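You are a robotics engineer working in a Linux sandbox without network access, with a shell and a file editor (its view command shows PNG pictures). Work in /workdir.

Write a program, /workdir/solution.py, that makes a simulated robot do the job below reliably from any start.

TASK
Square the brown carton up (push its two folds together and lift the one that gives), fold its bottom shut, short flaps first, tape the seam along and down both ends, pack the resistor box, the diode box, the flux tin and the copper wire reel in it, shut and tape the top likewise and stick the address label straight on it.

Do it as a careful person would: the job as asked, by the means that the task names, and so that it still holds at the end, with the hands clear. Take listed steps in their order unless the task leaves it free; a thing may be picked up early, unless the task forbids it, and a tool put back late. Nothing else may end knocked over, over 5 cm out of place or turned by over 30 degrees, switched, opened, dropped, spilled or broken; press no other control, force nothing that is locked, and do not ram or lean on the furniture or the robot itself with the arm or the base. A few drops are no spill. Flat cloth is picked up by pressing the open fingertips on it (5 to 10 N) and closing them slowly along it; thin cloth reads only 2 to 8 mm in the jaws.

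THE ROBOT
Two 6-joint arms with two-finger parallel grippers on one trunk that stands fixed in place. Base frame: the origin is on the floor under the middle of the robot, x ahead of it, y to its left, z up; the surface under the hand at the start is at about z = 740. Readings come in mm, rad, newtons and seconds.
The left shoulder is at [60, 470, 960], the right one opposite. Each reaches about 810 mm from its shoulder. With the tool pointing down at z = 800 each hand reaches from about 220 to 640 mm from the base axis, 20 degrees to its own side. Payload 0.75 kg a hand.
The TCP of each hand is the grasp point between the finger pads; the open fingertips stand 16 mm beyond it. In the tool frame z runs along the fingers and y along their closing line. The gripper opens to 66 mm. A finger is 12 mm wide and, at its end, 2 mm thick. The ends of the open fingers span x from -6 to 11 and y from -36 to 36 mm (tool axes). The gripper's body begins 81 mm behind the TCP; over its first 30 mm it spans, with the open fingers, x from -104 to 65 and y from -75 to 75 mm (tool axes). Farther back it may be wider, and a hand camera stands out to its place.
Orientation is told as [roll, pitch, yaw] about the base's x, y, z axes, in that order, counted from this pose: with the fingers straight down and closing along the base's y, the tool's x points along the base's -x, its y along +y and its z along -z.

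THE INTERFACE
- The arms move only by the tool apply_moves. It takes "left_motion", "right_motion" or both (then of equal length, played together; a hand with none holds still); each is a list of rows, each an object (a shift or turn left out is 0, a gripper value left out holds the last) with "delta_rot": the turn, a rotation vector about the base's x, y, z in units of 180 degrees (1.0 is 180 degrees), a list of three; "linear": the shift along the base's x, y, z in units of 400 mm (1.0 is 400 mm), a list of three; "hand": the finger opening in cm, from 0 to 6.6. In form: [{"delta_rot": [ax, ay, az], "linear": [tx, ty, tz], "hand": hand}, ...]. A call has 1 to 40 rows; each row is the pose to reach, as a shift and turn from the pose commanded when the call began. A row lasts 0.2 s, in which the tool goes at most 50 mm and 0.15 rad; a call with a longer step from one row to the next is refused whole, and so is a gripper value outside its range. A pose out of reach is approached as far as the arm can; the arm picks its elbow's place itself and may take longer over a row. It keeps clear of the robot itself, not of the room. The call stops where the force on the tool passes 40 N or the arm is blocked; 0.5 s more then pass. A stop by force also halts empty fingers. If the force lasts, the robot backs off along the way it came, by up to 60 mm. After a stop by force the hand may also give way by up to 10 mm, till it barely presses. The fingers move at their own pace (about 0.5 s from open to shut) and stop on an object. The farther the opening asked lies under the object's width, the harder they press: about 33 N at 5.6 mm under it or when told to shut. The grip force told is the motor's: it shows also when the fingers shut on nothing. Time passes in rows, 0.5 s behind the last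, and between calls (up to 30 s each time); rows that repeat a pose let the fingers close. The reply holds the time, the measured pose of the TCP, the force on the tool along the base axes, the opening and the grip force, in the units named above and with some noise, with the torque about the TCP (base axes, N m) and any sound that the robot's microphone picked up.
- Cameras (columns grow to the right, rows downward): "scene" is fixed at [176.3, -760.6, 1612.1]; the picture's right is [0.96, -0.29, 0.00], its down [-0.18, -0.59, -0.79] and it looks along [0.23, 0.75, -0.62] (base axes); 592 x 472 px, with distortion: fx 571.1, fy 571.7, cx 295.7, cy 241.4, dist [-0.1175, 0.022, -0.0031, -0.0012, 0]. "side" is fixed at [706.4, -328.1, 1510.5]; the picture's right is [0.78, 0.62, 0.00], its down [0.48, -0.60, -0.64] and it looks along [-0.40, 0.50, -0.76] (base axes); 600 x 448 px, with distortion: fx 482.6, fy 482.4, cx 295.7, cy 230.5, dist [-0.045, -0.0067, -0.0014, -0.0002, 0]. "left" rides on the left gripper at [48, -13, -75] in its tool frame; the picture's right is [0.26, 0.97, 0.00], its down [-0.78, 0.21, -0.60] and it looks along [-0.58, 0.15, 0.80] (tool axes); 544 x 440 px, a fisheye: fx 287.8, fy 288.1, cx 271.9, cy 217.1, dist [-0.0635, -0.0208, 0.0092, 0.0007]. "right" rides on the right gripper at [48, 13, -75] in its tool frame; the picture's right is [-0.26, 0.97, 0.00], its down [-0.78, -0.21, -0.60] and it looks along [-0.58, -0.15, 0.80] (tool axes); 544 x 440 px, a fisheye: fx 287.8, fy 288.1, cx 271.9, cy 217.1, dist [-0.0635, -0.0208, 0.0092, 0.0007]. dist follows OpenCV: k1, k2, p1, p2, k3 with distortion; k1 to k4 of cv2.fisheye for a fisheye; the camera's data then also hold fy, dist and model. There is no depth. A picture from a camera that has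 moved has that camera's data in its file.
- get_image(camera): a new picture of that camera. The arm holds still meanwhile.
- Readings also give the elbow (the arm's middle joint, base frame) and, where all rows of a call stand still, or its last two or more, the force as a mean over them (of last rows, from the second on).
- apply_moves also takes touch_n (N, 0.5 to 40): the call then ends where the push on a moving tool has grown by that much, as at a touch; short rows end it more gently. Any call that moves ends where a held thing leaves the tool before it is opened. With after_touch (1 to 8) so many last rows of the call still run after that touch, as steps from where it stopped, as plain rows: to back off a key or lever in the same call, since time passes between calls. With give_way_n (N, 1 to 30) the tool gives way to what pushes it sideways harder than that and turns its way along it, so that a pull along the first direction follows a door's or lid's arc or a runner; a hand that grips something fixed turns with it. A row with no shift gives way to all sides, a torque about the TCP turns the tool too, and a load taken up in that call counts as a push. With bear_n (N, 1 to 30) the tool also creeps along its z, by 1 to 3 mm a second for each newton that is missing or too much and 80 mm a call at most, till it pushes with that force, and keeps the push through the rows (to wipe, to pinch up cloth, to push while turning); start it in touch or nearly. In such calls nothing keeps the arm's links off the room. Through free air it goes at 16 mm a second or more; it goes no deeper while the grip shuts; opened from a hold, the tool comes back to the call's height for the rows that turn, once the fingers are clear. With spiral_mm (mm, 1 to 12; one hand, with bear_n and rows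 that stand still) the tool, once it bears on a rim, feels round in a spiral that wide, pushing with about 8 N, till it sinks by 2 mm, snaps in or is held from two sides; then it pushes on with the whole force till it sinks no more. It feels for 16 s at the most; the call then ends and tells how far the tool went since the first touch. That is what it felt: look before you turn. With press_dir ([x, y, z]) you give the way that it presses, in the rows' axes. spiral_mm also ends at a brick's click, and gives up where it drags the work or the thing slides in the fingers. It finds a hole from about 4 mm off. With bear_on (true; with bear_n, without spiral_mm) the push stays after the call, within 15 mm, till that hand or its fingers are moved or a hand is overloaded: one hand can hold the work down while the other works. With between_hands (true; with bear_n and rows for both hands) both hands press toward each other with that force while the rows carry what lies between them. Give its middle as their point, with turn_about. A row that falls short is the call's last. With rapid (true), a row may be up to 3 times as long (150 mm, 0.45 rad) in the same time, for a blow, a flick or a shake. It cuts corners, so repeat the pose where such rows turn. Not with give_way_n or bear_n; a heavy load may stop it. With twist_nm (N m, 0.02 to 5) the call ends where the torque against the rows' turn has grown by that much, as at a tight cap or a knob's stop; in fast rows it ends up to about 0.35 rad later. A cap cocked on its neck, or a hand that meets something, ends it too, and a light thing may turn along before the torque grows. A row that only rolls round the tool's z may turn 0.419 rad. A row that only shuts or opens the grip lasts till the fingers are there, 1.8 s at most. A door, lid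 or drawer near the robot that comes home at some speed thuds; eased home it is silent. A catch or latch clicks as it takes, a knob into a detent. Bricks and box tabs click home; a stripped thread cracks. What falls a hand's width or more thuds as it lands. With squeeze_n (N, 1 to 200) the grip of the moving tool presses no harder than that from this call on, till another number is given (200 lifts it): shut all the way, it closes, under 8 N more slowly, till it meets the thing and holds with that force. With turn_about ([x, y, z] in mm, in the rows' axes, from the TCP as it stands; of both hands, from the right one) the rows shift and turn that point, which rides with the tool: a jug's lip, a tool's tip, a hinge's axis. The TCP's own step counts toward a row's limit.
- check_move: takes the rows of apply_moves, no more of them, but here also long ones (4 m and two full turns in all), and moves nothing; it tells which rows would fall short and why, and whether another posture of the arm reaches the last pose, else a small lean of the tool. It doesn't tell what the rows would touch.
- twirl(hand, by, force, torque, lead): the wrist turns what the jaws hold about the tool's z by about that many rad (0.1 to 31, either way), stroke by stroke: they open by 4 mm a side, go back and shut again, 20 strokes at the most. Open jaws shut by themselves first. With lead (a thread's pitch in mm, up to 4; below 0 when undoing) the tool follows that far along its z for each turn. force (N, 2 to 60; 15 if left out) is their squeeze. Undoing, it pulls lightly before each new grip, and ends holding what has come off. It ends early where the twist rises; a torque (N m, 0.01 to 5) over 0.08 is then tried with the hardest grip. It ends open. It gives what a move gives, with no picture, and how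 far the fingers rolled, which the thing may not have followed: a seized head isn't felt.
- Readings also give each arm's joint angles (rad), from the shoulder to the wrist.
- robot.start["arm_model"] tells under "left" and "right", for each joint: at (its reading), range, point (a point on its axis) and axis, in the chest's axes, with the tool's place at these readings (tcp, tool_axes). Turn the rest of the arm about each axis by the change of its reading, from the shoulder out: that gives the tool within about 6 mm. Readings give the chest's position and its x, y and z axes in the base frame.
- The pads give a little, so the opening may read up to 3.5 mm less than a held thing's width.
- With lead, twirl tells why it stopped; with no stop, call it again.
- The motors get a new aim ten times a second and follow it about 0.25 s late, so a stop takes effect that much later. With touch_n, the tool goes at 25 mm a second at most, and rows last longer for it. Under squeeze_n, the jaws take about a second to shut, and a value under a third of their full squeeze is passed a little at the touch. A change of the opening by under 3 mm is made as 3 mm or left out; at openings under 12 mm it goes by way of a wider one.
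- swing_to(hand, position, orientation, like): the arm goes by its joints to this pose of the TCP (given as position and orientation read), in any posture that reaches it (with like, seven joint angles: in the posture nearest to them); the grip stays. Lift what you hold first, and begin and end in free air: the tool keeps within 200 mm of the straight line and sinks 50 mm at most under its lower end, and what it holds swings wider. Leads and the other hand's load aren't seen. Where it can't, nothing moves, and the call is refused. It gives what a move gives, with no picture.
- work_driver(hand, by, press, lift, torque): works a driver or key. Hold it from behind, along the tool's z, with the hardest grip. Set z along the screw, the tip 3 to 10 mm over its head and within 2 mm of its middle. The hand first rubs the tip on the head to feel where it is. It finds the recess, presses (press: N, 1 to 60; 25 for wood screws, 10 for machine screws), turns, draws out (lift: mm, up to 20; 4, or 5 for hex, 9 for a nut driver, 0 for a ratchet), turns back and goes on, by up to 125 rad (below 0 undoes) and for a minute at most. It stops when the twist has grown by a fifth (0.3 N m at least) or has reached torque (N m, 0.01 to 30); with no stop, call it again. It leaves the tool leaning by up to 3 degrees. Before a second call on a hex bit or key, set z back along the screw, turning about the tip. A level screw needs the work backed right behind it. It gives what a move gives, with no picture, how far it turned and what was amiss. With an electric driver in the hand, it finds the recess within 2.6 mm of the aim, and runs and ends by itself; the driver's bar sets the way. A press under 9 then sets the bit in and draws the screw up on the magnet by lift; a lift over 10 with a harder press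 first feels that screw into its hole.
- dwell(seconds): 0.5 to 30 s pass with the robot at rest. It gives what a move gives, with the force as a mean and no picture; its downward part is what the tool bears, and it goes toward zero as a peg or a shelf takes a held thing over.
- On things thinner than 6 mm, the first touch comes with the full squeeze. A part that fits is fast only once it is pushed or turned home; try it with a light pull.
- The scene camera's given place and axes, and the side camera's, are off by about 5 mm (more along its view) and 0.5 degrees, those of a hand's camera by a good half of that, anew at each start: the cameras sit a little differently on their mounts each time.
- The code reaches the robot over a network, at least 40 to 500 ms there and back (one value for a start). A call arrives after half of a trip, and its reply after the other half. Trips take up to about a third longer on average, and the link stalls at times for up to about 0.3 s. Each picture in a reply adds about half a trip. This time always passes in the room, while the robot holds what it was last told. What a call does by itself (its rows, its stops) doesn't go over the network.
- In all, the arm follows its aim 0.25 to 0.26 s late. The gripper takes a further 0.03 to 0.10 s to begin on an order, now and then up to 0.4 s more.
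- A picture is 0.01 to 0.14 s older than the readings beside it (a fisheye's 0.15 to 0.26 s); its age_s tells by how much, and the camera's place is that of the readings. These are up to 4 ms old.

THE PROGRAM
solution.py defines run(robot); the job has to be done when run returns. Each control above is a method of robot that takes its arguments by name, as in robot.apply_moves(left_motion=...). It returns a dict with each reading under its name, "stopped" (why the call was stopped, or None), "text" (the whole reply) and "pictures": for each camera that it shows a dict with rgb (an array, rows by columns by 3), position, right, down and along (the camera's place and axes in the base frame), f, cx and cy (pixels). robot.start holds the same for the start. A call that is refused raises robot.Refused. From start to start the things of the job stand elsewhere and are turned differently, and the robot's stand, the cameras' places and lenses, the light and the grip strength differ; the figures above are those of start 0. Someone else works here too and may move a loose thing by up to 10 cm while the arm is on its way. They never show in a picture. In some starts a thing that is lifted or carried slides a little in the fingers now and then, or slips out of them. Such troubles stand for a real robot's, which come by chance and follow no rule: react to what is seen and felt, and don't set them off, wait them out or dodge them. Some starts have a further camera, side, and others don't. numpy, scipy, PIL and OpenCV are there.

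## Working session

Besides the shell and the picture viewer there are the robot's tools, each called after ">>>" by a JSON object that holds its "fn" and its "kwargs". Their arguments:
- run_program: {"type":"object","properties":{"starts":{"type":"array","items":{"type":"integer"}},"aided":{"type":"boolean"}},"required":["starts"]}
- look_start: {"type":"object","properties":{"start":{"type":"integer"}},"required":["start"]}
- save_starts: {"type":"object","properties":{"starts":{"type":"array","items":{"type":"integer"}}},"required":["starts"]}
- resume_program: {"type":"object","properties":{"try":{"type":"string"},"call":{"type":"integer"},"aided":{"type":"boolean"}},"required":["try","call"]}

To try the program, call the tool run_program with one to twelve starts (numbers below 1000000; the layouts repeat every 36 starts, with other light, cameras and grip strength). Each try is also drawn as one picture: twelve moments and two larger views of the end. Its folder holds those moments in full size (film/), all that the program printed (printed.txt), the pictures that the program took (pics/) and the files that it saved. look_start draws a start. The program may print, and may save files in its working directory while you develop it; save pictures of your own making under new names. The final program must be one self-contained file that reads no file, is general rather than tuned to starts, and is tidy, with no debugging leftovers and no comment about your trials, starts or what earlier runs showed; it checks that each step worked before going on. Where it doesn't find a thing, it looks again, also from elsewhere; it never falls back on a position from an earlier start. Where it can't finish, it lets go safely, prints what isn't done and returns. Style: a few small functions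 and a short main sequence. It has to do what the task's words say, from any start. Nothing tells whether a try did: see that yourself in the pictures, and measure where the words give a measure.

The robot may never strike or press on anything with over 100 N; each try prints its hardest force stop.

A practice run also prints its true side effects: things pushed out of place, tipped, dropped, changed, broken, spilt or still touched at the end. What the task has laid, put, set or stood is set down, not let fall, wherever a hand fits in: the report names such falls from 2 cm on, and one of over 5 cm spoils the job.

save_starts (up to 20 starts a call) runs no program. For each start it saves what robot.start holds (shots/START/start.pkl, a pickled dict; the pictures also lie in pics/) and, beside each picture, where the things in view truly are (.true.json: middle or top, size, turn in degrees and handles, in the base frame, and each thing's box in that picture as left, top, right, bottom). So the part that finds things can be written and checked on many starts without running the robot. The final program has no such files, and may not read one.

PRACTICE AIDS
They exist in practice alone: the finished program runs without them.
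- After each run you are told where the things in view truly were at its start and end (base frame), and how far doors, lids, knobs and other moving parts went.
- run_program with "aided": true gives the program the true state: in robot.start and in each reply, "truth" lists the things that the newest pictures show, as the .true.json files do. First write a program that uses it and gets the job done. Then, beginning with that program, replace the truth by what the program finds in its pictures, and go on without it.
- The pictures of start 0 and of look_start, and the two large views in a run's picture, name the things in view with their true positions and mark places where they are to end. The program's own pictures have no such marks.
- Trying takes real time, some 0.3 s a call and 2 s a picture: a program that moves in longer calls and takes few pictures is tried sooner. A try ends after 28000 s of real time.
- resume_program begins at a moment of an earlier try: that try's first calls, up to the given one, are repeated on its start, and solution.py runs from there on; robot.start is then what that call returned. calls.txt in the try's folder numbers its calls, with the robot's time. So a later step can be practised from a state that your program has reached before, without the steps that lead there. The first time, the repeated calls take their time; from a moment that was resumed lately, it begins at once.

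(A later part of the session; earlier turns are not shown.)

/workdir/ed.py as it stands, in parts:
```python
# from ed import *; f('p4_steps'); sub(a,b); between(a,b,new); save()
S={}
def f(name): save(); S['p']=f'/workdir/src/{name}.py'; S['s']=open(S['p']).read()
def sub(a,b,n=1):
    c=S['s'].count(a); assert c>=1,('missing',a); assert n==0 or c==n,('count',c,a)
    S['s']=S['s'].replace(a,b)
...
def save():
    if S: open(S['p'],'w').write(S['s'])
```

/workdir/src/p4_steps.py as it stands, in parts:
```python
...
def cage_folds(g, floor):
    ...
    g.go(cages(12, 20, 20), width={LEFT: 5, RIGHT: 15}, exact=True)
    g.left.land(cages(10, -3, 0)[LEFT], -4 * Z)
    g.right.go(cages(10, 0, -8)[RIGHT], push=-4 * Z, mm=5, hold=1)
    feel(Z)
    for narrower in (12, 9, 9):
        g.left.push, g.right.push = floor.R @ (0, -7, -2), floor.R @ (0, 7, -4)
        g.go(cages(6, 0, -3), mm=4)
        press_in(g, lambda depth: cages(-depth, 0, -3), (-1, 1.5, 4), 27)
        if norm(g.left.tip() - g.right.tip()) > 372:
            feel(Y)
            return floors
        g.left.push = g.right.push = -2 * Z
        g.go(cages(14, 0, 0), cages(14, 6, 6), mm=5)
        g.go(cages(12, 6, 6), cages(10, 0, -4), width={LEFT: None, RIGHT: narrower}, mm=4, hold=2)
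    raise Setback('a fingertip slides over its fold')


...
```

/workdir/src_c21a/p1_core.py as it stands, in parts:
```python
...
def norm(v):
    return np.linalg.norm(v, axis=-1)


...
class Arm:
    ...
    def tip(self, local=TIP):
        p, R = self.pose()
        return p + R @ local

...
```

```bash
cd /workdir; cat > e37.py <<'EOF'
from ed import *
f('p4_steps')
sub("if norm(g.left.tip() - g.right.tip()) > 372:","if (g.left.tip() - g.right.tip()) @ floor.R[:, 1] > 373:")
save()
EOF
python3 e37.py; sed -n '420,760p' src/p4_steps.py
```

```text
    before = p - 68 * turn(Z, box.yaw + slant) @ X, R
    g.travel({LEFT: raised(before, 45)}, 60)
    g.left.go(before, exact=True)
    g.left.go((p, R), mm=12, exact=True)
    g.left.grip(0)
    require(g.left.width() > 1, 'the flap is not in the fingers')
    g.left.go(*[pose(*way) for way in ((0, 0, 0), (20, 0.15, 0), (40, 0.4, 0.05), (60, 0.7, 0.25), (75, 0.9, 0.5),
                                       (85, 1, 0.75), (90, 1, 1))], mm=15, exact=True)
    g.left.go(pose(90, 1, 1, -2), mm=5, hold=1)
    g.carton = goal


# ---------------------------------------------------------------- folding the flaps

def on_flap(box, flap, angle, off, R, radius, aside=0):
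    """The tip at a radius from a flap's hinge and a distance off its outer face."""
    outward, reach, height = HINGES[flap]
    point = (outward * (reach - radius * sin(angle) + off * cos(angle)) + aside * abs(np.cross(Z, outward))
             + Z * (height + radius * cos(angle) + off * sin(angle)))
    return box.pose(point, R)


def fold(g, station, start, end, width):
    """Push flaps from one angle to another; station(angle, off) gives the hands' poses."""
    g.travel(raised(station(start, 45), 60), width)
    g.go(station(start, 45), station(start, 25), exact=True)
    g.go(*[station(angle, 5) for angle in np.linspace(start, end, 7)], mm=8, hold=10)
    g.go(station(end - 20, 10), station(70, 10), station(45, 10), mm=8)
    g.go(raised(station(30, 35), 50))


def expect(g, **flaps):
    g.carton = g.carton.shifted(**flaps)


def clamp(g, arm):
    """Hold the standing carton by the long flap on this hand's side."""
    box = beside(find_carton(g), arm.hand)
    pose = box.pose((-30, -77, 96), aim(0, 48)) if arm is g.right else box.pose((0, 77, 96), aim(0, 0))
    arm.travel(raised(pose, 70), 50)
    arm.go(raised(pose, 45), exact=True)
    arm.go(pose, mm=12, exact=True)
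    arm.grip(0)
    require(arm.width() > 1, 'the flap is not in the fingers')
    g.holding.add(arm.hand)


def unclamp(g, arm):
    arm.grip(40)
    arm.shift(z=80)
    g.holding.discard(arm.hand)


def crease(g, flap, seconds=5):
    """Straddle a short flap and its wall and squeeze, so that the flap stays down."""
    box, end = g.carton, HINGES[flap][0][0]

    def pose(inward, z):
        return box.pose((end * (109.5 - inward), -22, 47 + z), aim(-90, 10))

    g.travel({LEFT: pose(12, 100)}, OPEN)
    g.left.go(pose(12, 55), exact=True)
    g.left.go(pose(8, 10), pose(3, -27), mm=10, hold=1)
    with contextlib.suppress(Setback):
        g.left.grip(10, hold=5)
    g.wait(seconds)
    g.left.go(pose(3, -27), width=OPEN, hold=3)
    g.left.go(pose(8, 0), pose(10, 25), mm=5)
    g.left.go(pose(10, 100))
    expect(g, **{flap: 94})


@step('stand the carton on its top flaps')
def stand_on_top(g):
    if find_carton(g).shape['lie'] == 'lying':
        stand_up(g, vec(-100, -25, 77), 15, carton_at((382, 186, 866), 32, shear=79), 90)
        g.holding.add(LEFT)
    require(find_carton(g).shape['lie'] == 'standing', 'it has slipped back')


@step('push the short bottom flaps in')
def push_shorts_singly(g):
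    """The open tube would shear, so one hand holds a long flap while the other pushes."""
    if find_carton(g).shape['near'] < 42:
        if LEFT not in g.holding:
            clamp(g, g.left)
        box = beside(g.carton, LEFT)
        fold(g, lambda angle, off: {RIGHT: on_flap(box, 'near', angle, off, aim(20, 50), 58, 50)}, 0, 120, 0)
        g.carton = box.shifted(-4, near=60, shear=87)
        require(find_carton(g).shape['near'] > 42, 'the near one springs back')
    clamp(g, g.right)
    if LEFT in g.holding:
        unclamp(g, g.left)
    expect(g)
    if find_carton(g).shape['far'] < 42:
        box = beside(g.carton, RIGHT)
        fold(g, lambda angle, off: {LEFT: on_flap(box, 'far', angle, off, aim(-90, 20), 58, -48)}, 0, 105, 0)
        expect(g, far=55)
        require(find_carton(g).shape['far'] > 42, 'the far one springs back')
    crease(g, 'far')
    unclamp(g, g.right)


def push_shorts(g, box):
    def station(angle, off):
        radius = np.interp(angle, (0, 60, 100), (62, 58, 48))
        return {LEFT: on_flap(box, 'far', angle, off, aim(0, -10), radius),
                RIGHT: on_flap(box, 'near', angle, off, aim(28, 60), radius)}

    fold(g, station, min(box.shape['near'], box.shape['far']), 108, 0)
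    expect(g, near=max(56, box.shape['near']), far=max(56, box.shape['far']))


@step('fold the short flaps', tries=4)
def fold_shorts(g):
    box = find_carton(g)
    if min(box.shape['near'], box.shape['far']) < 45:
        push_shorts(g, box)
    for seconds, flap in itertools.product((5, 30), ('far', 'near')):
        if find_carton(g).shape[flap] < 87:
            crease(g, flap, seconds)
    box = find_carton(g)
    require(min(box.shape['near'], box.shape['far']) > 82, 'they spring back')


@step('fold the long flaps')
def fold_longs(g):
    box = find_carton(g)

    def station(angle, off):
        radius = np.interp(angle, (0, 90), (62, 46))
        return {LEFT: on_flap(box, 'left', angle, off, aim(-90, 28), radius, -45),
                RIGHT: on_flap(box, 'right', angle, off, aim(62, 62), radius, -45)}

    fold(g, station, min(box.shape['left'], box.shape['right']), 100, 60)
    expect(g, left=47, right=47)
    box = find_carton(g)
    require(min(box.shape['left'], box.shape['right']) > 38, 'they spring back')


# ---------------------------------------------------------------- moving the carton about

def on_wall(hand, box, roll, lean, inward):
    """Both fingertips on a long wall, their line rolled in it, the tool leaning up off its normal."""
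    R = turn(Y, roll) @ aim(-90 * SIDE[hand], 90 - lean)
    return box.pose((0, SIDE[hand] * (79 - inward + 5.5 * sin(lean)), 0), R, vec(3.5, 0, 16))


def squeeze(g, box, force):
    g.left.push, g.right.push = -force * box.R[:, 1], force * box.R[:, 1]


def sidestep(box, y, yaw):
    """The carton moved square to its long walls till its middle is at y, and turned."""
    way = turn(Z, (box.yaw + yaw) / 2) @ Y
    return Place(box.p + way * (y - box.p[1]) / way[1], yaw, **box.shape)


def shove(g, box, goal):
    """Push the carton to the right by its left wall."""
    def pose(place, inward):
        return raised(on_wall(LEFT, place, 0, 50, inward), 10)

    g.travel({LEFT: raised(pose(box, -35), 90)}, OPEN)
    g.left.go(pose(box, -20), exact=True)
    g.left.go(pose(box, 0), pose(goal, 0), mm=7, hold=1)
    g.left.go(pose(goal, -25), raised(pose(goal, -40), 90), mm=15)
    g.carton = goal


def steer(g, box, goal):
    """Lead the carton between both hands."""
    def station(place, inward, up=10):
        return raised({LEFT: on_wall(LEFT, place, 15, 50, inward),
                       RIGHT: on_wall(RIGHT, place, -place.yaw, 50, inward)}, up)

    g.travel(station(box, -35, 100), OPEN)
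    g.go(station(box, -20), exact=True)
    squeeze(g, box, 3)
    g.go(station(box, 1), station(goal, 1), mm=6, rad=0.04, hold=1)
    squeeze(g, box, 0)
    g.go(station(goal, -25), station(goal, -45, 110), mm=15)
    g.carton = goal


def sweep(g, box, goal, wall, side):
    """Push the carton to one side by a wall at that y, reaching down from above."""
    def pose(place, back, z):
        R = aim(-90, -8 if side > 0 else 20)
        return place.pose((0, wall - side * back, z), R, vec(9 if side > 0 else -2, 0, 16))

    g.travel({LEFT: pose(box, 30, 150)}, OPEN)
    g.left.go(pose(box, 22, 70), exact=True)
    g.left.go(pose(box, 16, 28), pose(box, 0, 28), pose(goal, 0, 28), mm=9, hold=1)
    g.left.go(pose(goal, 22, 40), pose(goal, 30, 150), mm=15)
    g.carton = goal


def nudge(g, box, way):
    """Push the carton along its length by an end wall."""
    end = -np.sign(way)

    def pose(out, z):
        return box.pose((end * (114 + out), 0, z), aim(90 + 90 * end, 15), vec(-2, 0, 16))

    g.travel({LEFT: pose(35, 140)}, OPEN)
    g.left.go(pose(20, 60), exact=True)
    g.left.go(pose(14, 15), pose(0, 15), pose(-abs(way), 15), mm=8, hold=1)
    g.left.go(pose(25 - abs(way), 30), pose(40 - abs(way), 140), mm=15)
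    g.carton = box.shifted(way)


@step('set the carton straight', tries=4)
def line_up(g):
    box = find_carton(g)
    if box.p[1] > 215:
        shove(g, box, sidestep(box, 195, box.yaw))
        box = find_carton(g)
    ahead = sidestep(box, 186, 35).p[0] - 378
    if abs(ahead) > 11:
        nudge(g, box, -ahead * cos((box.yaw + 35) / 2))
        box = find_carton(g)
    if abs(box.p[1] - 186) > 10 or abs(box.yaw - 35) > 4:
        steer(g, box, sidestep(box, 186, 35))
        box = find_carton(g)
    require(abs(box.p[1] - 186) < 14 and abs(box.yaw - 35) < 6, 'it does not follow')


@step('tip the carton over')
def tip_over(g):
    """Pinch the carton by its long walls and roll it onto an end wall, its open top to the robot."""
    box = find_carton(g)
    if box.shape['lie'] == 'on end':
        return
    if abs(box.yaw) > 6:
        steer(g, box, sidestep(box, 200, 0))
    box = find_carton(g).shifted(-20, 0, 14)
    keys = np.array([(*box.p, box.yaw, 0), (*box.p + 20 * Z, box.yaw, 0), (410, 200, 962, 0, 10),
                     (410, 200, 962, 0, 75), (410, 200, 910, 0, 90), (410, 200, 872, 0, 90)])

    def station(key, inward, up=0):
        return {hand: on_wall(hand, Place(key[:3] + up * Z, key[3]), key[4], 5 - key[4] / 18, inward)
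                for hand in HANDS}

    g.travel(station(keys[0], -30))
    g.go(station(keys[0], -12), width={LEFT: OPEN, RIGHT: 0}, hold=2, exact=True)
    squeeze(g, box, 8)
    inward = press_in(g, lambda depth: station(keys[0], depth), (-3, -1, 1, 3), 24)
    g.go(*[station(a + (b - a) * t, inward) for a, b in zip(keys, keys[1:]) for t in (1 / 3, 2 / 3, 1)],
         mm=8, rad=0.06, hold=1)
    squeeze(g, box, 0)
    g.carton = carton_at((396, 200, 854), 0, lie='on end', closed=True, shear=87)
    g.go(station(keys[-1], -15), mm=4)
    g.go(station(keys[-1], -60, 160))
    require(find_carton(g).shape['lie'] == 'on end', 'it has slipped back')


@step('stand the carton on its bottom')
def stand_on_bottom(g):
    if find_carton(g).shape['lie'] == 'on end':
        stand_up(g, vec(-96, 0, 112), 10, carton_at((385, 182, 792.5), 32, closed=True, shear=92), 0)
        unclamp(g, g.left)
    require(find_carton(g).shape['lie'] == 'standing', 'it has slipped back')


# ---------------------------------------------------------------- packing

@step('open the long flaps wide')
def splay(g):
    box = find_carton(g)

    def station(angle, off):
        return {LEFT: on_flap(box, 'left', angle, -off, aim(0, -10), 56),
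                RIGHT: on_flap(box, 'right', angle, -off, aim(5, 45), 56)}

    start = max(box.shape['left'], box.shape['right'])
    g.travel(raised(station(start, 28), 70), 0)
    g.go(raised(station(start, 28), 35), exact=True)
    g.go(station(start, 25), *[station(angle, 3) for angle in np.linspace(start, -100, 11)], mm=6, hold=10)
    g.go(station(-70, 8), station(-50, 8), raised(station(-40, 20), 70), mm=10)
    expect(g, left=-50, right=-50)
    box = find_carton(g)
    require(max(box.shape['left'], box.shape['right']) < -40, 'they spring back')


@step('move the open carton')
def haul(g, y, yaw):
    box = find_carton(g)
    side = np.sign(y - box.p[1])
    sweep(g, box, sidestep(box, y, yaw), 75 * side, side)
    require(abs(find_carton(g).p[1] - y) < 15, 'it does not follow')


# Each good's place along the carton, out of the short flaps' sweep, and the long wall that it goes to.
SLOTS = dict(zip(GOODS, ((-34, -1), (34, -1), (-40, 1), (27, 1))))


def pack(g, name):
    (length, width, height), (x, side), box = GOODS[name], SLOTS[name], find_carton(g)
    pick(g, g.left, name)
    g.left.rise(955)
    tip = x, side * (76 - length / 2 + (length - width) / 3), 748 + height - 14 - box.p[2]
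    set_down(g.left, box.pose(tip, turn(Y, -10 * np.sign(x)) @ aim(90 * side - 12 * (side > 0), 20)), 190)
    expect(g)


@step('pack the goods', tries=6)
def pack_goods(g):
    def room(name):
        return min(best_grasp(LEFT, g.known[name], obstacles(g, name))[0], 2)

    find_label(g)
    while unpacked(g):
        find_goods(g)
        name = max(g.known, key=room)
        if room(name) < 0:
            park(g, name, (390, 10))
        pack(g, name)


def pack_all(g):
    splay(g)
    haul(g, 285, 5)
    pack_goods(g)
    haul(g, 184, 30)


# ---------------------------------------------------------------- taping

def hold_down(g, box):
    """Press both long flaps shut with the right hand's open fingertips."""
    pose = box.pose((-20, 0, 55), aim(25, 45), vec(7, 0, 16))
    g.travel({RIGHT: raised(pose, 80)}, 65)
    g.right.go(raised(pose, 55), exact=True)
    g.right.go(raised(pose, 2), mm=8)
    g.right.go(raised(pose, -3), push=(0, 0, -14), hold=3)
    g.holding.add(RIGHT)
    expect(g, left=90, right=90)


def gun_arc(gun):
```

```bash
cd /workdir; grep -n "^# ----" src/p4_steps.py | tail -3; sed -n '/^# -* the label\|^# -*.*label/,$p' src/p4_steps.py; cat src/p5_main.py; grep -n "def unpacked" -A22 src/p3c_look.py; python3 mk.py final; awk 'length>120' solution.py | wc -l; cp solution.py final_v6.py; cp -r src src_c21b
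```

```text
685:# ---------------------------------------------------------------- packing
747:# ---------------------------------------------------------------- taping
963:# ---------------------------------------------------------------- the label
# ---------------------------------------------------------------- the label

def label_pose(label, back=0, x=0, z=0):
    """The right hand's flat pinch on the free end of a label, at a slant to its length."""
    slant, tilt = label.shape['slant'], np.interp(z, (70, 100), (20, 10))
    return label.pose((x - 42 - back * cos(slant), -15 - back * sin(slant), z), turn(Y, tilt) @ aim(slant, 90, -90))


def pinch_label(g, label):
    """Shut the fingers on the label, nearer to its end if they have caught the feeder's edge too."""
    for x in (0, -5, -10):
        g.right.go(label_pose(label, 0, x), mm=5, exact=True)
        g.right.grip(0)
        if g.right.width() < 3.5:
            return label.shifted(x)
        g.right.grip(24)
    raise Setback('the fingers shut on the feeder')


def take_label(g, label):
    g.travel({})
    g.right.swing(label_pose(label, 64, 0, 120), -1)
    g.right.go(label_pose(label, 53, 0, 15), width=24, exact=True)
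    g.right.go(label_pose(label, 31, 0, 3), mm=6, exact=True)
    label = pinch_label(g, label)
    g.right.go(*[label_pose(label, 0, x, z) for x, z in ((-5, 8), (-12, 25), (-25, 50), (-40, 90), (-40, 130))], mm=6)


def lay_label(g, spot):
    """Lower the label till its far end sticks, hold that down, let go and press the near end."""
    def finger(x, z):
        return spot.pose((x, 0, z), aim(-80, 10))

    g.right.go(label_pose(spot, 0, 12, 95), label_pose(spot, 0, 12, 70), exact=True)
    g.right.go(*[label_pose(spot, 0, x, z) for x, z in ((12, 55), (8, 40), (4, 25), (1, 12), (0, 8))], mm=4, hold=1)
    g.left.travel(finger(25, 100), 40)
    g.left.go(finger(25, 25), exact=True)
    g.left.go(finger(25, -2), push=(0, 0, -8), mm=5, hold=3)
    g.right.grip(12)
    g.right.go(label_pose(spot, 39, 0, 8), mm=4)
    g.right.go(label_pose(spot, 108, 0, 60), label_pose(spot, 135, 0, 140))
    g.left.go(finger(25, 15), finger(-35, 15), push=(0, 0, 0))
    g.left.go(finger(-35, -2), push=(0, 0, -8), mm=5, hold=3)
    g.left.go(finger(-35, 100), push=(0, 0, 0))
    g.right.swing(REST[RIGHT], 1)


@step('stick the label on')
def stick_label(g):
    box, label = find_carton(g), find_label(g)
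    slant = min(45, np.interp(label.p[1], (-40, 40), (17, 45)) - label.yaw)
    take_label(g, label.shifted(slant=slant))
    lay_label(g, box.shifted(0, -32, 54, slant=slant))
    if abs(find_stuck_label(g).yaw - box.yaw) > 8:
        raise Unfinished('stick the label on straight')


# ---------------------------------------------------------------- the job

JOB = (calibrate, clear_table, square_up, stand_on_top, push_shorts_singly, shut, tip_over, stand_on_bottom,
       pack_all, shut, stick_label)


def run(robot):
    g = Rig(robot)
    try:
        for arm in g.arms.values():
            arm.anchor()
        for stage in JOB:
            stage(g)
        g.travel({})
    except (Setback, Unfinished) as what:
        withdraw(g)
        print(f'Not done: {what}, and all that comes after it.')
61:def unpacked(g):
62-    """Strike off the goods that are seen in the carton, and return the rest."""
63-    views = next(looks(g, {LEFT: (find_carton(g).point(0, 0, -20), 260, -40, 0)}))
64-    g.known = {name: good for name, good in g.known.items() if not fit_packed(g, name, views)}
65-    return g.known
66-
67-
68-def find_label(g):
69-    """Look toward the label, and once more if it was not in the middle of the picture."""
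70-    for _ in range(2):
71-        point = g.label.p if g.label else vec(555, 0, TABLE + 75)
72-        g.label = first_found('label', lambda views: fit_label(g, views), looks(g, {RIGHT: (point, 300, 45, 20)}))
73-        if norm(g.label.p - point) < 25:
74-            break
75-    return g.label
76-
77-
78-def find_stuck_label(g):
79-    sights = {LEFT: (g.carton.point(0, -30, 55), 270, -50, 0)}
80-    return first_found('label', lambda views: fit_stuck(g, views), looks(g, sights))
81-
82-
83-def find_gun(g):
0
```

>>> {"fn": "run_program", "kwargs": {"starts": [4125,4126,4127,4128,4129,4130,4131,4132,4133,4134,4135,4136]}}

```text
start 4125: the program ran to its end; ended at 1629 s after 837 calls; force stops 0; side effects: none; picture: runs/145_start4125/film.png
truly, at the start (base frame, mm): resistor box middle [304.0, 41.0, 755.0], turned -77.0 degrees; brown carton inside top [455.0, 350.0, 818.0], turned -116.0 degrees; diode box middle [466.0, -55.0, 754.0], turned 100.0 degrees; flux tin middle [580.0, 101.0, 753.0], turned 154.0 degrees; copper wire reel middle [313.0, -118.0, 756.0], turned 109.0 degrees; address label middle [560.0, -25.0, 815.0], turned -110.0 degrees; brown carton left bottom flap middle [433.0, 399.0, 748.0], turned to 0.0 degrees (shut 90.0, open 0.0); brown carton front bottom flap middle [415.0, 369.0, 742.0], turned to 0.0 degrees (shut 90.0, open 0.0); brown carton left wall middle [510.0, 362.0, 748.0], turned to 2.0 degrees (shut 90.0, open 0.0); brown carton back bottom flap middle [350.0, 234.0, 751.0], turned to 0.0 degrees (shut 90.0, open 0.0); red tape gun middle [459.0, 541.0, 769.0], turned 0.0 degrees; brown carton back wall middle [430.0, 195.0, 751.0], turned to 178.0 degrees (shut 90.0, open 0.0); wiring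 chart middle [687.0, -390.0, 894.0], turned -90.0 degrees; brown carton left top flap middle [587.0, 326.0, 748.0], turned to 0.0 degrees (shut 90.0, open 0.0); brown carton front top flap middle [575.0, 292.0, 742.0], turned to 0.0 degrees (shut 90.0, open 0.0); brown carton back top flap middle [510.0, 157.0, 751.0], turned to 0.0 degrees (shut 90.0, open 0.0)
truly, at the end (base frame, mm): brown carton middle [423.0, 124.0, 792.0], turned -146.0 degrees; resistor box middle [371.0, 147.0, 761.0], turned -53.0 degrees; brown carton inside top [379.0, 187.0, 748.0], turned -146.0 degrees; diode box middle [420.0, 173.0, 760.0], turned -54.0 degrees; flux tin middle [316.0, 197.0, 760.0], turned -74.0 degrees; copper wire reel middle [366.0, 231.0, 762.0], turned -32.0 degrees; address label middle [396.0, 156.0, 845.0], turned -55.0 degrees; green banana plug middle [298.0, -225.0, 746.0], turned 90.0 degrees; red banana plug middle [360.0, -227.0, 746.0], turned 90.0 degrees; black banana plug middle [329.0, -192.0, 746.0], turned 90.0 degrees; brown carton back top flap middle [352.0, 216.0, 843.0], turned to 90.2 degrees (shut 90.0, open 0.0); blue banana plug middle [391.0, -189.0, 746.0], turned 18.0 degrees; yellow banana plug middle [422.0, -223.0, 746.0], turned 90.0 degrees; brown carton left top flap middle [439.0, 226.0, 834.0], turned to 97.8 degrees (shut 90.0, open 0.0); brown carton back wall middle [331.0, 247.0, 792.0], turned to 92.5 degrees (shut 90.0, open 0.0); red tape gun middle [460.0, 541.0, 769.0], turned -1.0 degrees
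truly, parts that move: brown carton left bottom flap turns from 90 (shut) to 0 (open) degrees: 0 at the start, 0 to 164.3 on the way, 89.7 at the end; brown carton front bottom flap turns from 90 (shut) to 0 (open) degrees: 0 at the start, -1.5 to 90.5 on the way, 90 at the end; brown carton left wall turns from 90 (shut) to 0 (open) degrees: 2 at the start, 2 to 135 on the way, 87.5 at the end; brown carton back bottom flap turns from 90 (shut) to 0 (open) degrees: 0 at the start, -7.1 to 90.6 on the way, 90 at the end; brown carton back wall turns from 90 (shut) to 0 (open) degrees: 178 at the start, 45 to 178 on the way, 92.5 at the end; brown carton left top flap turns from 90 (shut) to 0 (open) degrees: 0 at the start, -7.5 to 167.2 on the way, 97.8 at the end; brown carton front top flap turns from 90 (shut) to 0 (open) degrees: 0 at the start, -94.7 to 90.5 on the way, 90.5 at the end; brown carton back top flap turns from 90 (shut) to 0 (open) degrees: 0 at the start, -98.3 to 90.6 on the way, 90.2 at the end

start 4126: the program ran to its end; ended at 374 s after 180 calls; force stops 3, the hardest at 67 N; side effects: none; picture: runs/145_start4126/film.png
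truly, at the start (base frame, mm): resistor box middle [287.0, 18.0, 755.0], turned -78.0 degrees; brown carton inside top [395.0, 345.0, 818.0], turned -90.0 degrees; diode box middle [409.0, 29.0, 754.0], turned -115.0 degrees; flux tin middle [416.0, -98.0, 753.0], turned -76.0 degrees; copper wire reel middle [320.0, -96.0, 756.0], turned -90.0 degrees; address label middle [545.0, -25.0, 815.0], turned -90.0 degrees; brown carton left wall middle [440.0, 380.0, 748.0], turned to 2.0 degrees (shut 90.0, open 0.0); red tape gun middle [443.0, 550.0, 769.0], turned 0.0 degrees; brown carton left bottom flap middle [355.0, 380.0, 748.0], turned to 0.0 degrees (shut 90.0, open 0.0); brown carton left top flap middle [525.0, 380.0, 748.0], turned to 0.0 degrees (shut 90.0, open 0.0); brown carton front bottom flap middle [351.0, 345.0, 742.0], turned to 0.0 degrees (shut 90.0, open 0.0); wiring chart middle [688.0, -390.0, 894.0], turned -90.0 degrees; brown carton front top flap middle [529.0, 345.0, 742.0], turned to 0.0 degrees (shut 90.0, open 0.0); brown carton back wall middle [440.0, 195.0, 751.0], turned to 178.0 degrees (shut 90.0, open 0.0); brown carton back bottom flap middle [351.0, 195.0, 751.0], turned to 0.0 degrees (shut 90.0, open 0.0); red banana plug middle [360.0, -226.0, 746.0], turned 90.0 degrees
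truly, at the end (base frame, mm): resistor box middle [292.0, -30.0, 755.0], turned 179.0 degrees; brown carton inside top [395.0, 345.0, 818.0], turned -90.0 degrees; diode box middle [478.0, -29.0, 754.0], turned -114.0 degrees; flux tin middle [416.0, -98.0, 753.0], turned -76.0 degrees; copper wire reel middle [320.0, -96.0, 756.0], turned -90.0 degrees; address label middle [545.0, -25.0, 815.0], turned -90.0 degrees; label feeder middle [571.0, -25.0, 777.0], turned -90.0 degrees; blue banana plug middle [391.0, -188.0, 746.0], turned 90.0 degrees; yellow banana plug middle [422.0, -222.0, 746.0], turned 90.0 degrees; brown carton right wall middle [440.0, 160.0, 744.0], turned to 2.0 degrees (shut 90.0, open 0.0); black banana plug middle [329.0, -191.0, 746.0], turned 90.0 degrees; brown carton right top flap middle [525.0, 160.0, 744.0], turned to -0.0 degrees (shut 90.0, open 0.0); red banana plug middle [360.0, -226.0, 746.0], turned 90.0 degrees; brown carton right bottom flap middle [355.0, 160.0, 744.0], turned to -0.0 degrees (shut 90.0, open 0.0); brown carton back wall middle [440.0, 195.0, 751.0], turned to 178.0 degrees (shut 90.0, open 0.0); brown carton back top flap middle [529.0, 195.0, 751.0], turned to 0.0 degrees (shut 90.0, open 0.0)
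truly, parts that move: brown carton left wall turns from 90 (shut) to 0 (open) degrees: 2 at the start, 2 to 2 on the way, 2 at the end; brown carton left bottom flap turns from 90 (shut) to 0 (open) degrees: 0 at the start, 0 to 0 on the way, 0 at the end; brown carton left top flap turns from 90 (shut) to 0 (open) degrees: 0 at the start, 0 to 0 on the way, 0 at the end; brown carton front bottom flap turns from 90 (shut) to 0 (open) degrees: 0 at the start, 0 to 0 on the way, 0 at the end; brown carton front top flap turns from 90 (shut) to 0 (open) degrees: 0 at the start, 0 to 0 on the way, 0 at the end; brown carton back wall turns from 90 (shut) to 0 (open) degrees: 178 at the start, 178 to 178 on the way, 178 at the end; brown carton back bottom flap turns from 90 (shut) to 0 (open) degrees: 0 at the start, 0 to 0 on the way, 0 at the end; brown carton right bottom flap turns from 90 (shut) to 0 (open) degrees: -0 at the start, -0 to -0 on the way, -0 at the end
move the diode box out of the way: it is not in the fingers
move the diode box out of the way: stopped in row 2 (right hand): the force on the tool passed its limit at 67 N (the readings are from after the stop); the commanded pose is now the measured one
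move the diode box out of the way: stopped in row 2 (right hand): the force on the tool passed its limit at 54 N (the readings are from after the stop); the commanded pose is now the measured one
move the diode box out of the way: stopped in row 2 (right hand): the force on the tool passed its limit at 55 N (the readings are from after the stop); the commanded pose is now the measured one
Not done: move the diode box out of the way, and all that comes after it.

start 4127: the program ran to its end; ended at 1742 s after 808 calls; force stops 0; side effects: none; picture: runs/145_start4127/film.png
truly, at the start (base frame, mm): resistor box middle [306.0, 105.0, 755.0], turned -119.0 degrees; brown carton inside top [478.0, 312.0, 818.0], turned -79.0 degrees; diode box middle [409.0, 62.0, 754.0], turned 116.0 degrees; flux tin middle [431.0, -81.0, 753.0], turned -70.0 degrees; copper wire reel middle [317.0, -64.0, 756.0], turned -94.0 degrees; address label middle [538.0, -31.0, 815.0], turned -120.0 degrees; brown carton left bottom flap middle [432.0, 339.0, 748.0], turned to 0.0 degrees (shut 90.0, open 0.0); brown carton left wall middle [515.0, 355.0, 748.0], turned to 2.0 degrees (shut 90.0, open 0.0); brown carton front bottom flap middle [435.0, 304.0, 742.0], turned to 0.0 degrees (shut 90.0, open 0.0); red tape gun middle [466.0, 557.0, 769.0], turned -1.0 degrees; black banana plug middle [329.0, -192.0, 746.0], turned 90.0 degrees; brown carton left top flap middle [599.0, 371.0, 748.0], turned to 0.0 degrees (shut 90.0, open 0.0); blue banana plug middle [391.0, -189.0, 746.0], turned 90.0 degrees; green banana plug middle [298.0, -225.0, 746.0], turned 90.0 degrees; brown carton front top flap middle [609.0, 337.0, 742.0], turned to 0.0 degrees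 (shut 90.0, open 0.0); brown carton right bottom flap middle [473.0, 123.0, 744.0], turned to -0.0 degrees (shut 90.0, open 0.0)
truly, at the end (base frame, mm): brown carton middle [420.0, 120.0, 792.0], turned -146.0 degrees; resistor box middle [368.0, 139.0, 762.0], turned -56.0 degrees; brown carton inside top [377.0, 184.0, 748.0], turned -146.0 degrees; diode box middle [420.0, 169.0, 760.0], turned -54.0 degrees; flux tin middle [314.0, 194.0, 760.0], turned 76.0 degrees; copper wire reel middle [367.0, 227.0, 762.0], turned 16.0 degrees; address label middle [394.0, 153.0, 845.0], turned -57.0 degrees; green banana plug middle [298.0, -225.0, 746.0], turned 90.0 degrees; red banana plug middle [360.0, -227.0, 746.0], turned 90.0 degrees; black banana plug middle [329.0, -192.0, 746.0], turned 90.0 degrees; brown carton back top flap middle [351.0, 213.0, 843.0], turned to 90.3 degrees (shut 90.0, open 0.0); blue banana plug middle [391.0, -189.0, 746.0], turned 90.0 degrees; yellow banana plug middle [422.0, -223.0, 746.0], turned 90.0 degrees; brown carton left top flap middle [437.0, 222.0, 834.0], turned to 97.1 degrees (shut 90.0, open 0.0); brown carton back wall middle [329.0, 244.0, 792.0], turned to 92.5 degrees (shut 90.0, open 0.0); brown carton left wall middle [468.0, 244.0, 792.0], turned to 87.5 degrees (shut 90.0, open 0.0)
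truly, parts that move: brown carton left bottom flap turns from 90 (shut) to 0 (open) degrees: 0 at the start, 0 to 164.7 on the way, 89.7 at the end; brown carton left wall turns from 90 (shut) to 0 (open) degrees: 2 at the start, 2 to 135 on the way, 87.5 at the end; brown carton front bottom flap turns from 90 (shut) to 0 (open) degrees: 0 at the start, -2.1 to 90.6 on the way, 90 at the end; brown carton left top flap turns from 90 (shut) to 0 (open) degrees: 0 at the start, -9.4 to 165.2 on the way, 97.1 at the end; brown carton front top flap turns from 90 (shut) to 0 (open) degrees: 0 at the start, -103 to 90.5 on the way, 90.5 at the end; brown carton right bottom flap turns from 90 (shut) to 0 (open) degrees: -0 at the start, -0 to 168.6 on the way, 89.7 at the end; brown carton back bottom flap turns from 90 (shut) to 0 (open) degrees: 0 at the start, -8.4 to 90.6 on the way, 90 at the end; brown carton back wall turns from 90 (shut) to 0 (open) degrees: 178 at the start, 45 to 178 on the way, 92.5 at the end

start 4128: the program ran to its end; ended at 1761 s after 848 calls; force stops 0; side effects: none; picture: runs/145_start4128/film.png
truly, at the start (base frame, mm): resistor box middle [359.0, 74.0, 755.0], turned -103.0 degrees; brown carton inside top [445.0, 395.0, 818.0], turned -90.0 degrees; diode box middle [467.0, 33.0, 754.0], turned -85.0 degrees; flux tin middle [447.0, -55.0, 753.0], turned 159.0 degrees; copper wire reel middle [333.0, -67.0, 756.0], turned -12.0 degrees; address label middle [558.0, 74.0, 815.0], turned -93.0 degrees; brown carton left bottom flap middle [405.0, 430.0, 748.0], turned to 0.0 degrees (shut 90.0, open 0.0); brown carton front bottom flap middle [401.0, 395.0, 742.0], turned to 0.0 degrees (shut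 90.0, open 0.0); brown carton left wall middle [490.0, 430.0, 748.0], turned to 2.0 degrees (shut 90.0, open 0.0); brown carton back bottom flap middle [401.0, 245.0, 751.0], turned to 0.0 degrees (shut 90.0, open 0.0); red tape gun middle [491.0, 591.0, 769.0], turned 1.0 degrees; brown carton left top flap middle [575.0, 430.0, 748.0], turned to 0.0 degrees (shut 90.0, open 0.0); brown carton back wall middle [490.0, 245.0, 751.0], turned to 178.0 degrees (shut 90.0, open 0.0); brown carton front top flap middle [579.0, 395.0, 742.0], turned to 0.0 degrees (shut 90.0, open 0.0); brown carton right bottom flap middle [405.0, 210.0, 744.0], turned to -0.0 degrees (shut 90.0, open 0.0); brown carton right wall middle [490.0, 210.0, 744.0], turned to 2.0 degrees (shut 90.0, open 0.0)
truly, at the end (base frame, mm): brown carton middle [420.0, 117.0, 792.0], turned -147.0 degrees; resistor box middle [370.0, 137.0, 761.0], turned -56.0 degrees; brown carton inside top [377.0, 181.0, 748.0], turned -147.0 degrees; diode box middle [421.0, 162.0, 760.0], turned 126.0 degrees; flux tin middle [323.0, 193.0, 760.0], turned -10.0 degrees; copper wire reel middle [369.0, 219.0, 762.0], turned 101.0 degrees; address label middle [393.0, 152.0, 845.0], turned -56.0 degrees; brown carton back top flap middle [351.0, 210.0, 843.0], turned to 90.2 degrees (shut 90.0, open 0.0); green banana plug middle [348.0, -175.0, 746.0], turned 90.0 degrees; brown carton left top flap middle [437.0, 219.0, 835.0], turned to 96.0 degrees (shut 90.0, open 0.0); red banana plug middle [410.0, -177.0, 746.0], turned 90.0 degrees; brown carton back wall middle [330.0, 241.0, 792.0], turned to 92.5 degrees (shut 90.0, open 0.0); black banana plug middle [379.0, -142.0, 746.0], turned 90.0 degrees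; blue banana plug middle [441.0, -139.0, 746.0], turned 90.0 degrees; brown carton left wall middle [468.0, 241.0, 792.0], turned to 87.5 degrees (shut 90.0, open 0.0); yellow banana plug middle [472.0, -173.0, 746.0], turned 90.0 degrees
truly, parts that move: brown carton left bottom flap turns from 90 (shut) to 0 (open) degrees: 0 at the start, 0 to 165.2 on the way, 89.7 at the end; brown carton front bottom flap turns from 90 (shut) to 0 (open) degrees: 0 at the start, -3.8 to 90.5 on the way, 90 at the end; brown carton left wall turns from 90 (shut) to 0 (open) degrees: 2 at the start, 2 to 135 on the way, 87.5 at the end; brown carton back bottom flap turns from 90 (shut) to 0 (open) degrees: 0 at the start, -6.8 to 90.7 on the way, 90 at the end; brown carton left top flap turns from 90 (shut) to 0 (open) degrees: 0 at the start, -9 to 165.5 on the way, 96 at the end; brown carton back wall turns from 90 (shut) to 0 (open) degrees: 178 at the start, 45 to 178 on the way, 92.5 at the end; brown carton front top flap turns from 90 (shut) to 0 (open) degrees: 0 at the start, -92.5 to 90.5 on the way, 90.5 at the end; brown carton right bottom flap turns from 90 (shut) to 0 (open) degrees: -0 at the start, -0 to 172 on the way, 89.7 at the end

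start 4129: the program ran to its end; ended at 1728 s after 814 calls; force stops 0; side effects: none; picture: runs/145_start4129/film.png
truly, at the start (base frame, mm): resistor box middle [315.0, 19.0, 755.0], turned -76.0 degrees; brown carton inside top [373.0, 318.0, 818.0], turned -59.0 degrees; diode box middle [421.0, 21.0, 754.0], turned 30.0 degrees; flux tin middle [412.0, -70.0, 753.0], turned -144.0 degrees; copper wire reel middle [297.0, -85.0, 756.0], turned 110.0 degrees; address label middle [561.0, 2.0, 815.0], turned -98.0 degrees; brown carton left wall middle [393.0, 371.0, 748.0], turned to 2.0 degrees (shut 90.0, open 0.0); brown carton left bottom flap middle [320.0, 326.0, 748.0], turned to 0.0 degrees (shut 90.0, open 0.0); brown carton front bottom flap middle [335.0, 294.0, 742.0], turned to 0.0 degrees (shut 90.0, open 0.0); brown carton left top flap middle [465.0, 415.0, 748.0], turned to 0.0 degrees (shut 90.0, open 0.0); brown carton front top flap middle [487.0, 387.0, 742.0], turned to 0.0 degrees (shut 90.0, open 0.0); brown carton back wall middle [489.0, 213.0, 751.0], turned to 178.0 degrees (shut 90.0, open 0.0); brown carton back bottom flap middle [413.0, 167.0, 751.0], turned to 0.0 degrees (shut 90.0, open 0.0); brown carton back top flap middle [565.0, 259.0, 751.0], turned to 0.0 degrees (shut 90.0, open 0.0); brown carton right wall middle [508.0, 183.0, 744.0], turned to 2.0 degrees (shut 90.0, open 0.0); red tape gun middle [462.0, 549.0, 769.0], turned -3.0 degrees
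truly, at the end (base frame, mm): brown carton middle [426.0, 121.0, 792.0], turned -146.0 degrees; resistor box middle [373.0, 142.0, 761.0], turned -52.0 degrees; brown carton inside top [383.0, 184.0, 748.0], turned -146.0 degrees; diode box middle [423.0, 166.0, 760.0], turned -54.0 degrees; flux tin middle [318.0, 191.0, 760.0], turned 46.0 degrees; copper wire reel middle [374.0, 227.0, 762.0], turned -28.0 degrees; address label middle [400.0, 153.0, 845.0], turned -55.0 degrees; green banana plug middle [298.0, -224.0, 746.0], turned 90.0 degrees; red banana plug middle [360.0, -226.0, 746.0], turned 90.0 degrees; black banana plug middle [329.0, -191.0, 746.0], turned 90.0 degrees; blue banana plug middle [391.0, -188.0, 746.0], turned 90.0 degrees; yellow banana plug middle [422.0, -222.0, 746.0], turned 90.0 degrees; brown carton back top flap middle [356.0, 213.0, 843.0], turned to 90.2 degrees (shut 90.0, open 0.0); brown carton left top flap middle [442.0, 223.0, 834.0], turned to 98.1 degrees (shut 90.0, open 0.0); brown carton back wall middle [334.0, 244.0, 792.0], turned to 92.6 degrees (shut 90.0, open 0.0); brown carton left wall middle [473.0, 245.0, 792.0], turned to 87.4 degrees (shut 90.0, open 0.0)
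truly, parts that move: brown carton left wall turns from 90 (shut) to 0 (open) degrees: 2 at the start, 2 to 135 on the way, 87.4 at the end; brown carton left bottom flap turns from 90 (shut) to 0 (open) degrees: 0 at the start, 0 to 172 on the way, 89.7 at the end; brown carton front bottom flap turns from 90 (shut) to 0 (open) degrees: 0 at the start, -1.5 to 90.5 on the way, 90 at the end; brown carton left top flap turns from 90 (shut) to 0 (open) degrees: 0 at the start, -6.6 to 166.2 on the way, 98.1 at the end; brown carton front top flap turns from 90 (shut) to 0 (open) degrees: 0 at the start, -94.2 to 90.5 on the way, 90.5 at the end; brown carton back wall turns from 90 (shut) to 0 (open) degrees: 178 at the start, 45 to 178 on the way, 92.6 at the end; brown carton back bottom flap turns from 90 (shut) to 0 (open) degrees: 0 at the start, -6.6 to 90.6 on the way, 90 at the end; brown carton back top flap turns from 90 (shut) to 0 (open) degrees: 0 at the start, -97.9 to 90.5 on the way, 90.2 at the end
pack the goods: stopped in row 5 (left hand): the held thing left the tool; the commanded pose is now the measured one

start 4130: the program ran to its end; ended at 1639 s after 825 calls; force stops 0; side effects: none; picture: runs/145_start4130/film.png
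truly, at the start (base frame, mm): resistor box middle [296.0, 47.0, 755.0], turned -65.0 degrees; brown carton inside top [386.0, 373.0, 818.0], turned -86.0 degrees; diode box middle [401.0, 43.0, 754.0], turned 1.0 degrees; flux tin middle [446.0, -40.0, 753.0], turned 83.0 degrees; copper wire reel middle [353.0, -50.0, 756.0], turned 106.0 degrees; address label middle [530.0, -24.0, 815.0], turned -88.0 degrees; black banana plug middle [329.0, -141.0, 746.0], turned 90.0 degrees; blue banana plug middle [391.0, -138.0, 746.0], turned 90.0 degrees; green banana plug middle [298.0, -174.0, 746.0], turned 90.0 degrees; red banana plug middle [360.0, -176.0, 746.0], turned 90.0 degrees; brown carton right bottom flap middle [358.0, 185.0, 744.0], turned to -0.0 degrees (shut 90.0, open 0.0); brown carton left bottom flap middle [343.0, 405.0, 748.0], turned to 0.0 degrees (shut 90.0, open 0.0); brown carton left wall middle [428.0, 411.0, 748.0], turned to 2.0 degrees (shut 90.0, open 0.0); yellow banana plug middle [422.0, -172.0, 746.0], turned 90.0 degrees; brown carton back bottom flap middle [352.0, 220.0, 751.0], turned to 0.0 degrees (shut 90.0, open 0.0); brown carton front bottom flap middle [342.0, 370.0, 742.0], turned to 0.0 degrees (shut 90.0, open 0.0)
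truly, at the end (base frame, mm): brown carton middle [429.0, 121.0, 792.0], turned -146.0 degrees; resistor box middle [379.0, 142.0, 761.0], turned -54.0 degrees; brown carton inside top [387.0, 185.0, 748.0], turned -146.0 degrees; diode box middle [434.0, 167.0, 760.0], turned -54.0 degrees; flux tin middle [334.0, 196.0, 760.0], turned -150.0 degrees; copper wire reel middle [377.0, 228.0, 762.0], turned -144.0 degrees; address label middle [400.0, 152.0, 845.0], turned -56.0 degrees; green banana plug middle [298.0, -174.0, 746.0], turned 90.0 degrees; brown carton back top flap middle [360.0, 214.0, 843.0], turned to 90.2 degrees (shut 90.0, open 0.0); red banana plug middle [360.0, -176.0, 746.0], turned 90.0 degrees; black banana plug middle [329.0, -141.0, 746.0], turned 90.0 degrees; brown carton back wall middle [339.0, 246.0, 792.0], turned to 92.6 degrees (shut 90.0, open 0.0); brown carton left top flap middle [447.0, 223.0, 833.0], turned to 99.1 degrees (shut 90.0, open 0.0); yellow banana plug middle [422.0, -172.0, 746.0], turned 90.0 degrees; blue banana plug middle [391.0, -138.0, 746.0], turned 90.0 degrees; brown carton front top flap middle [408.0, 153.0, 843.0], turned to 90.6 degrees (shut 90.0, open 0.0)
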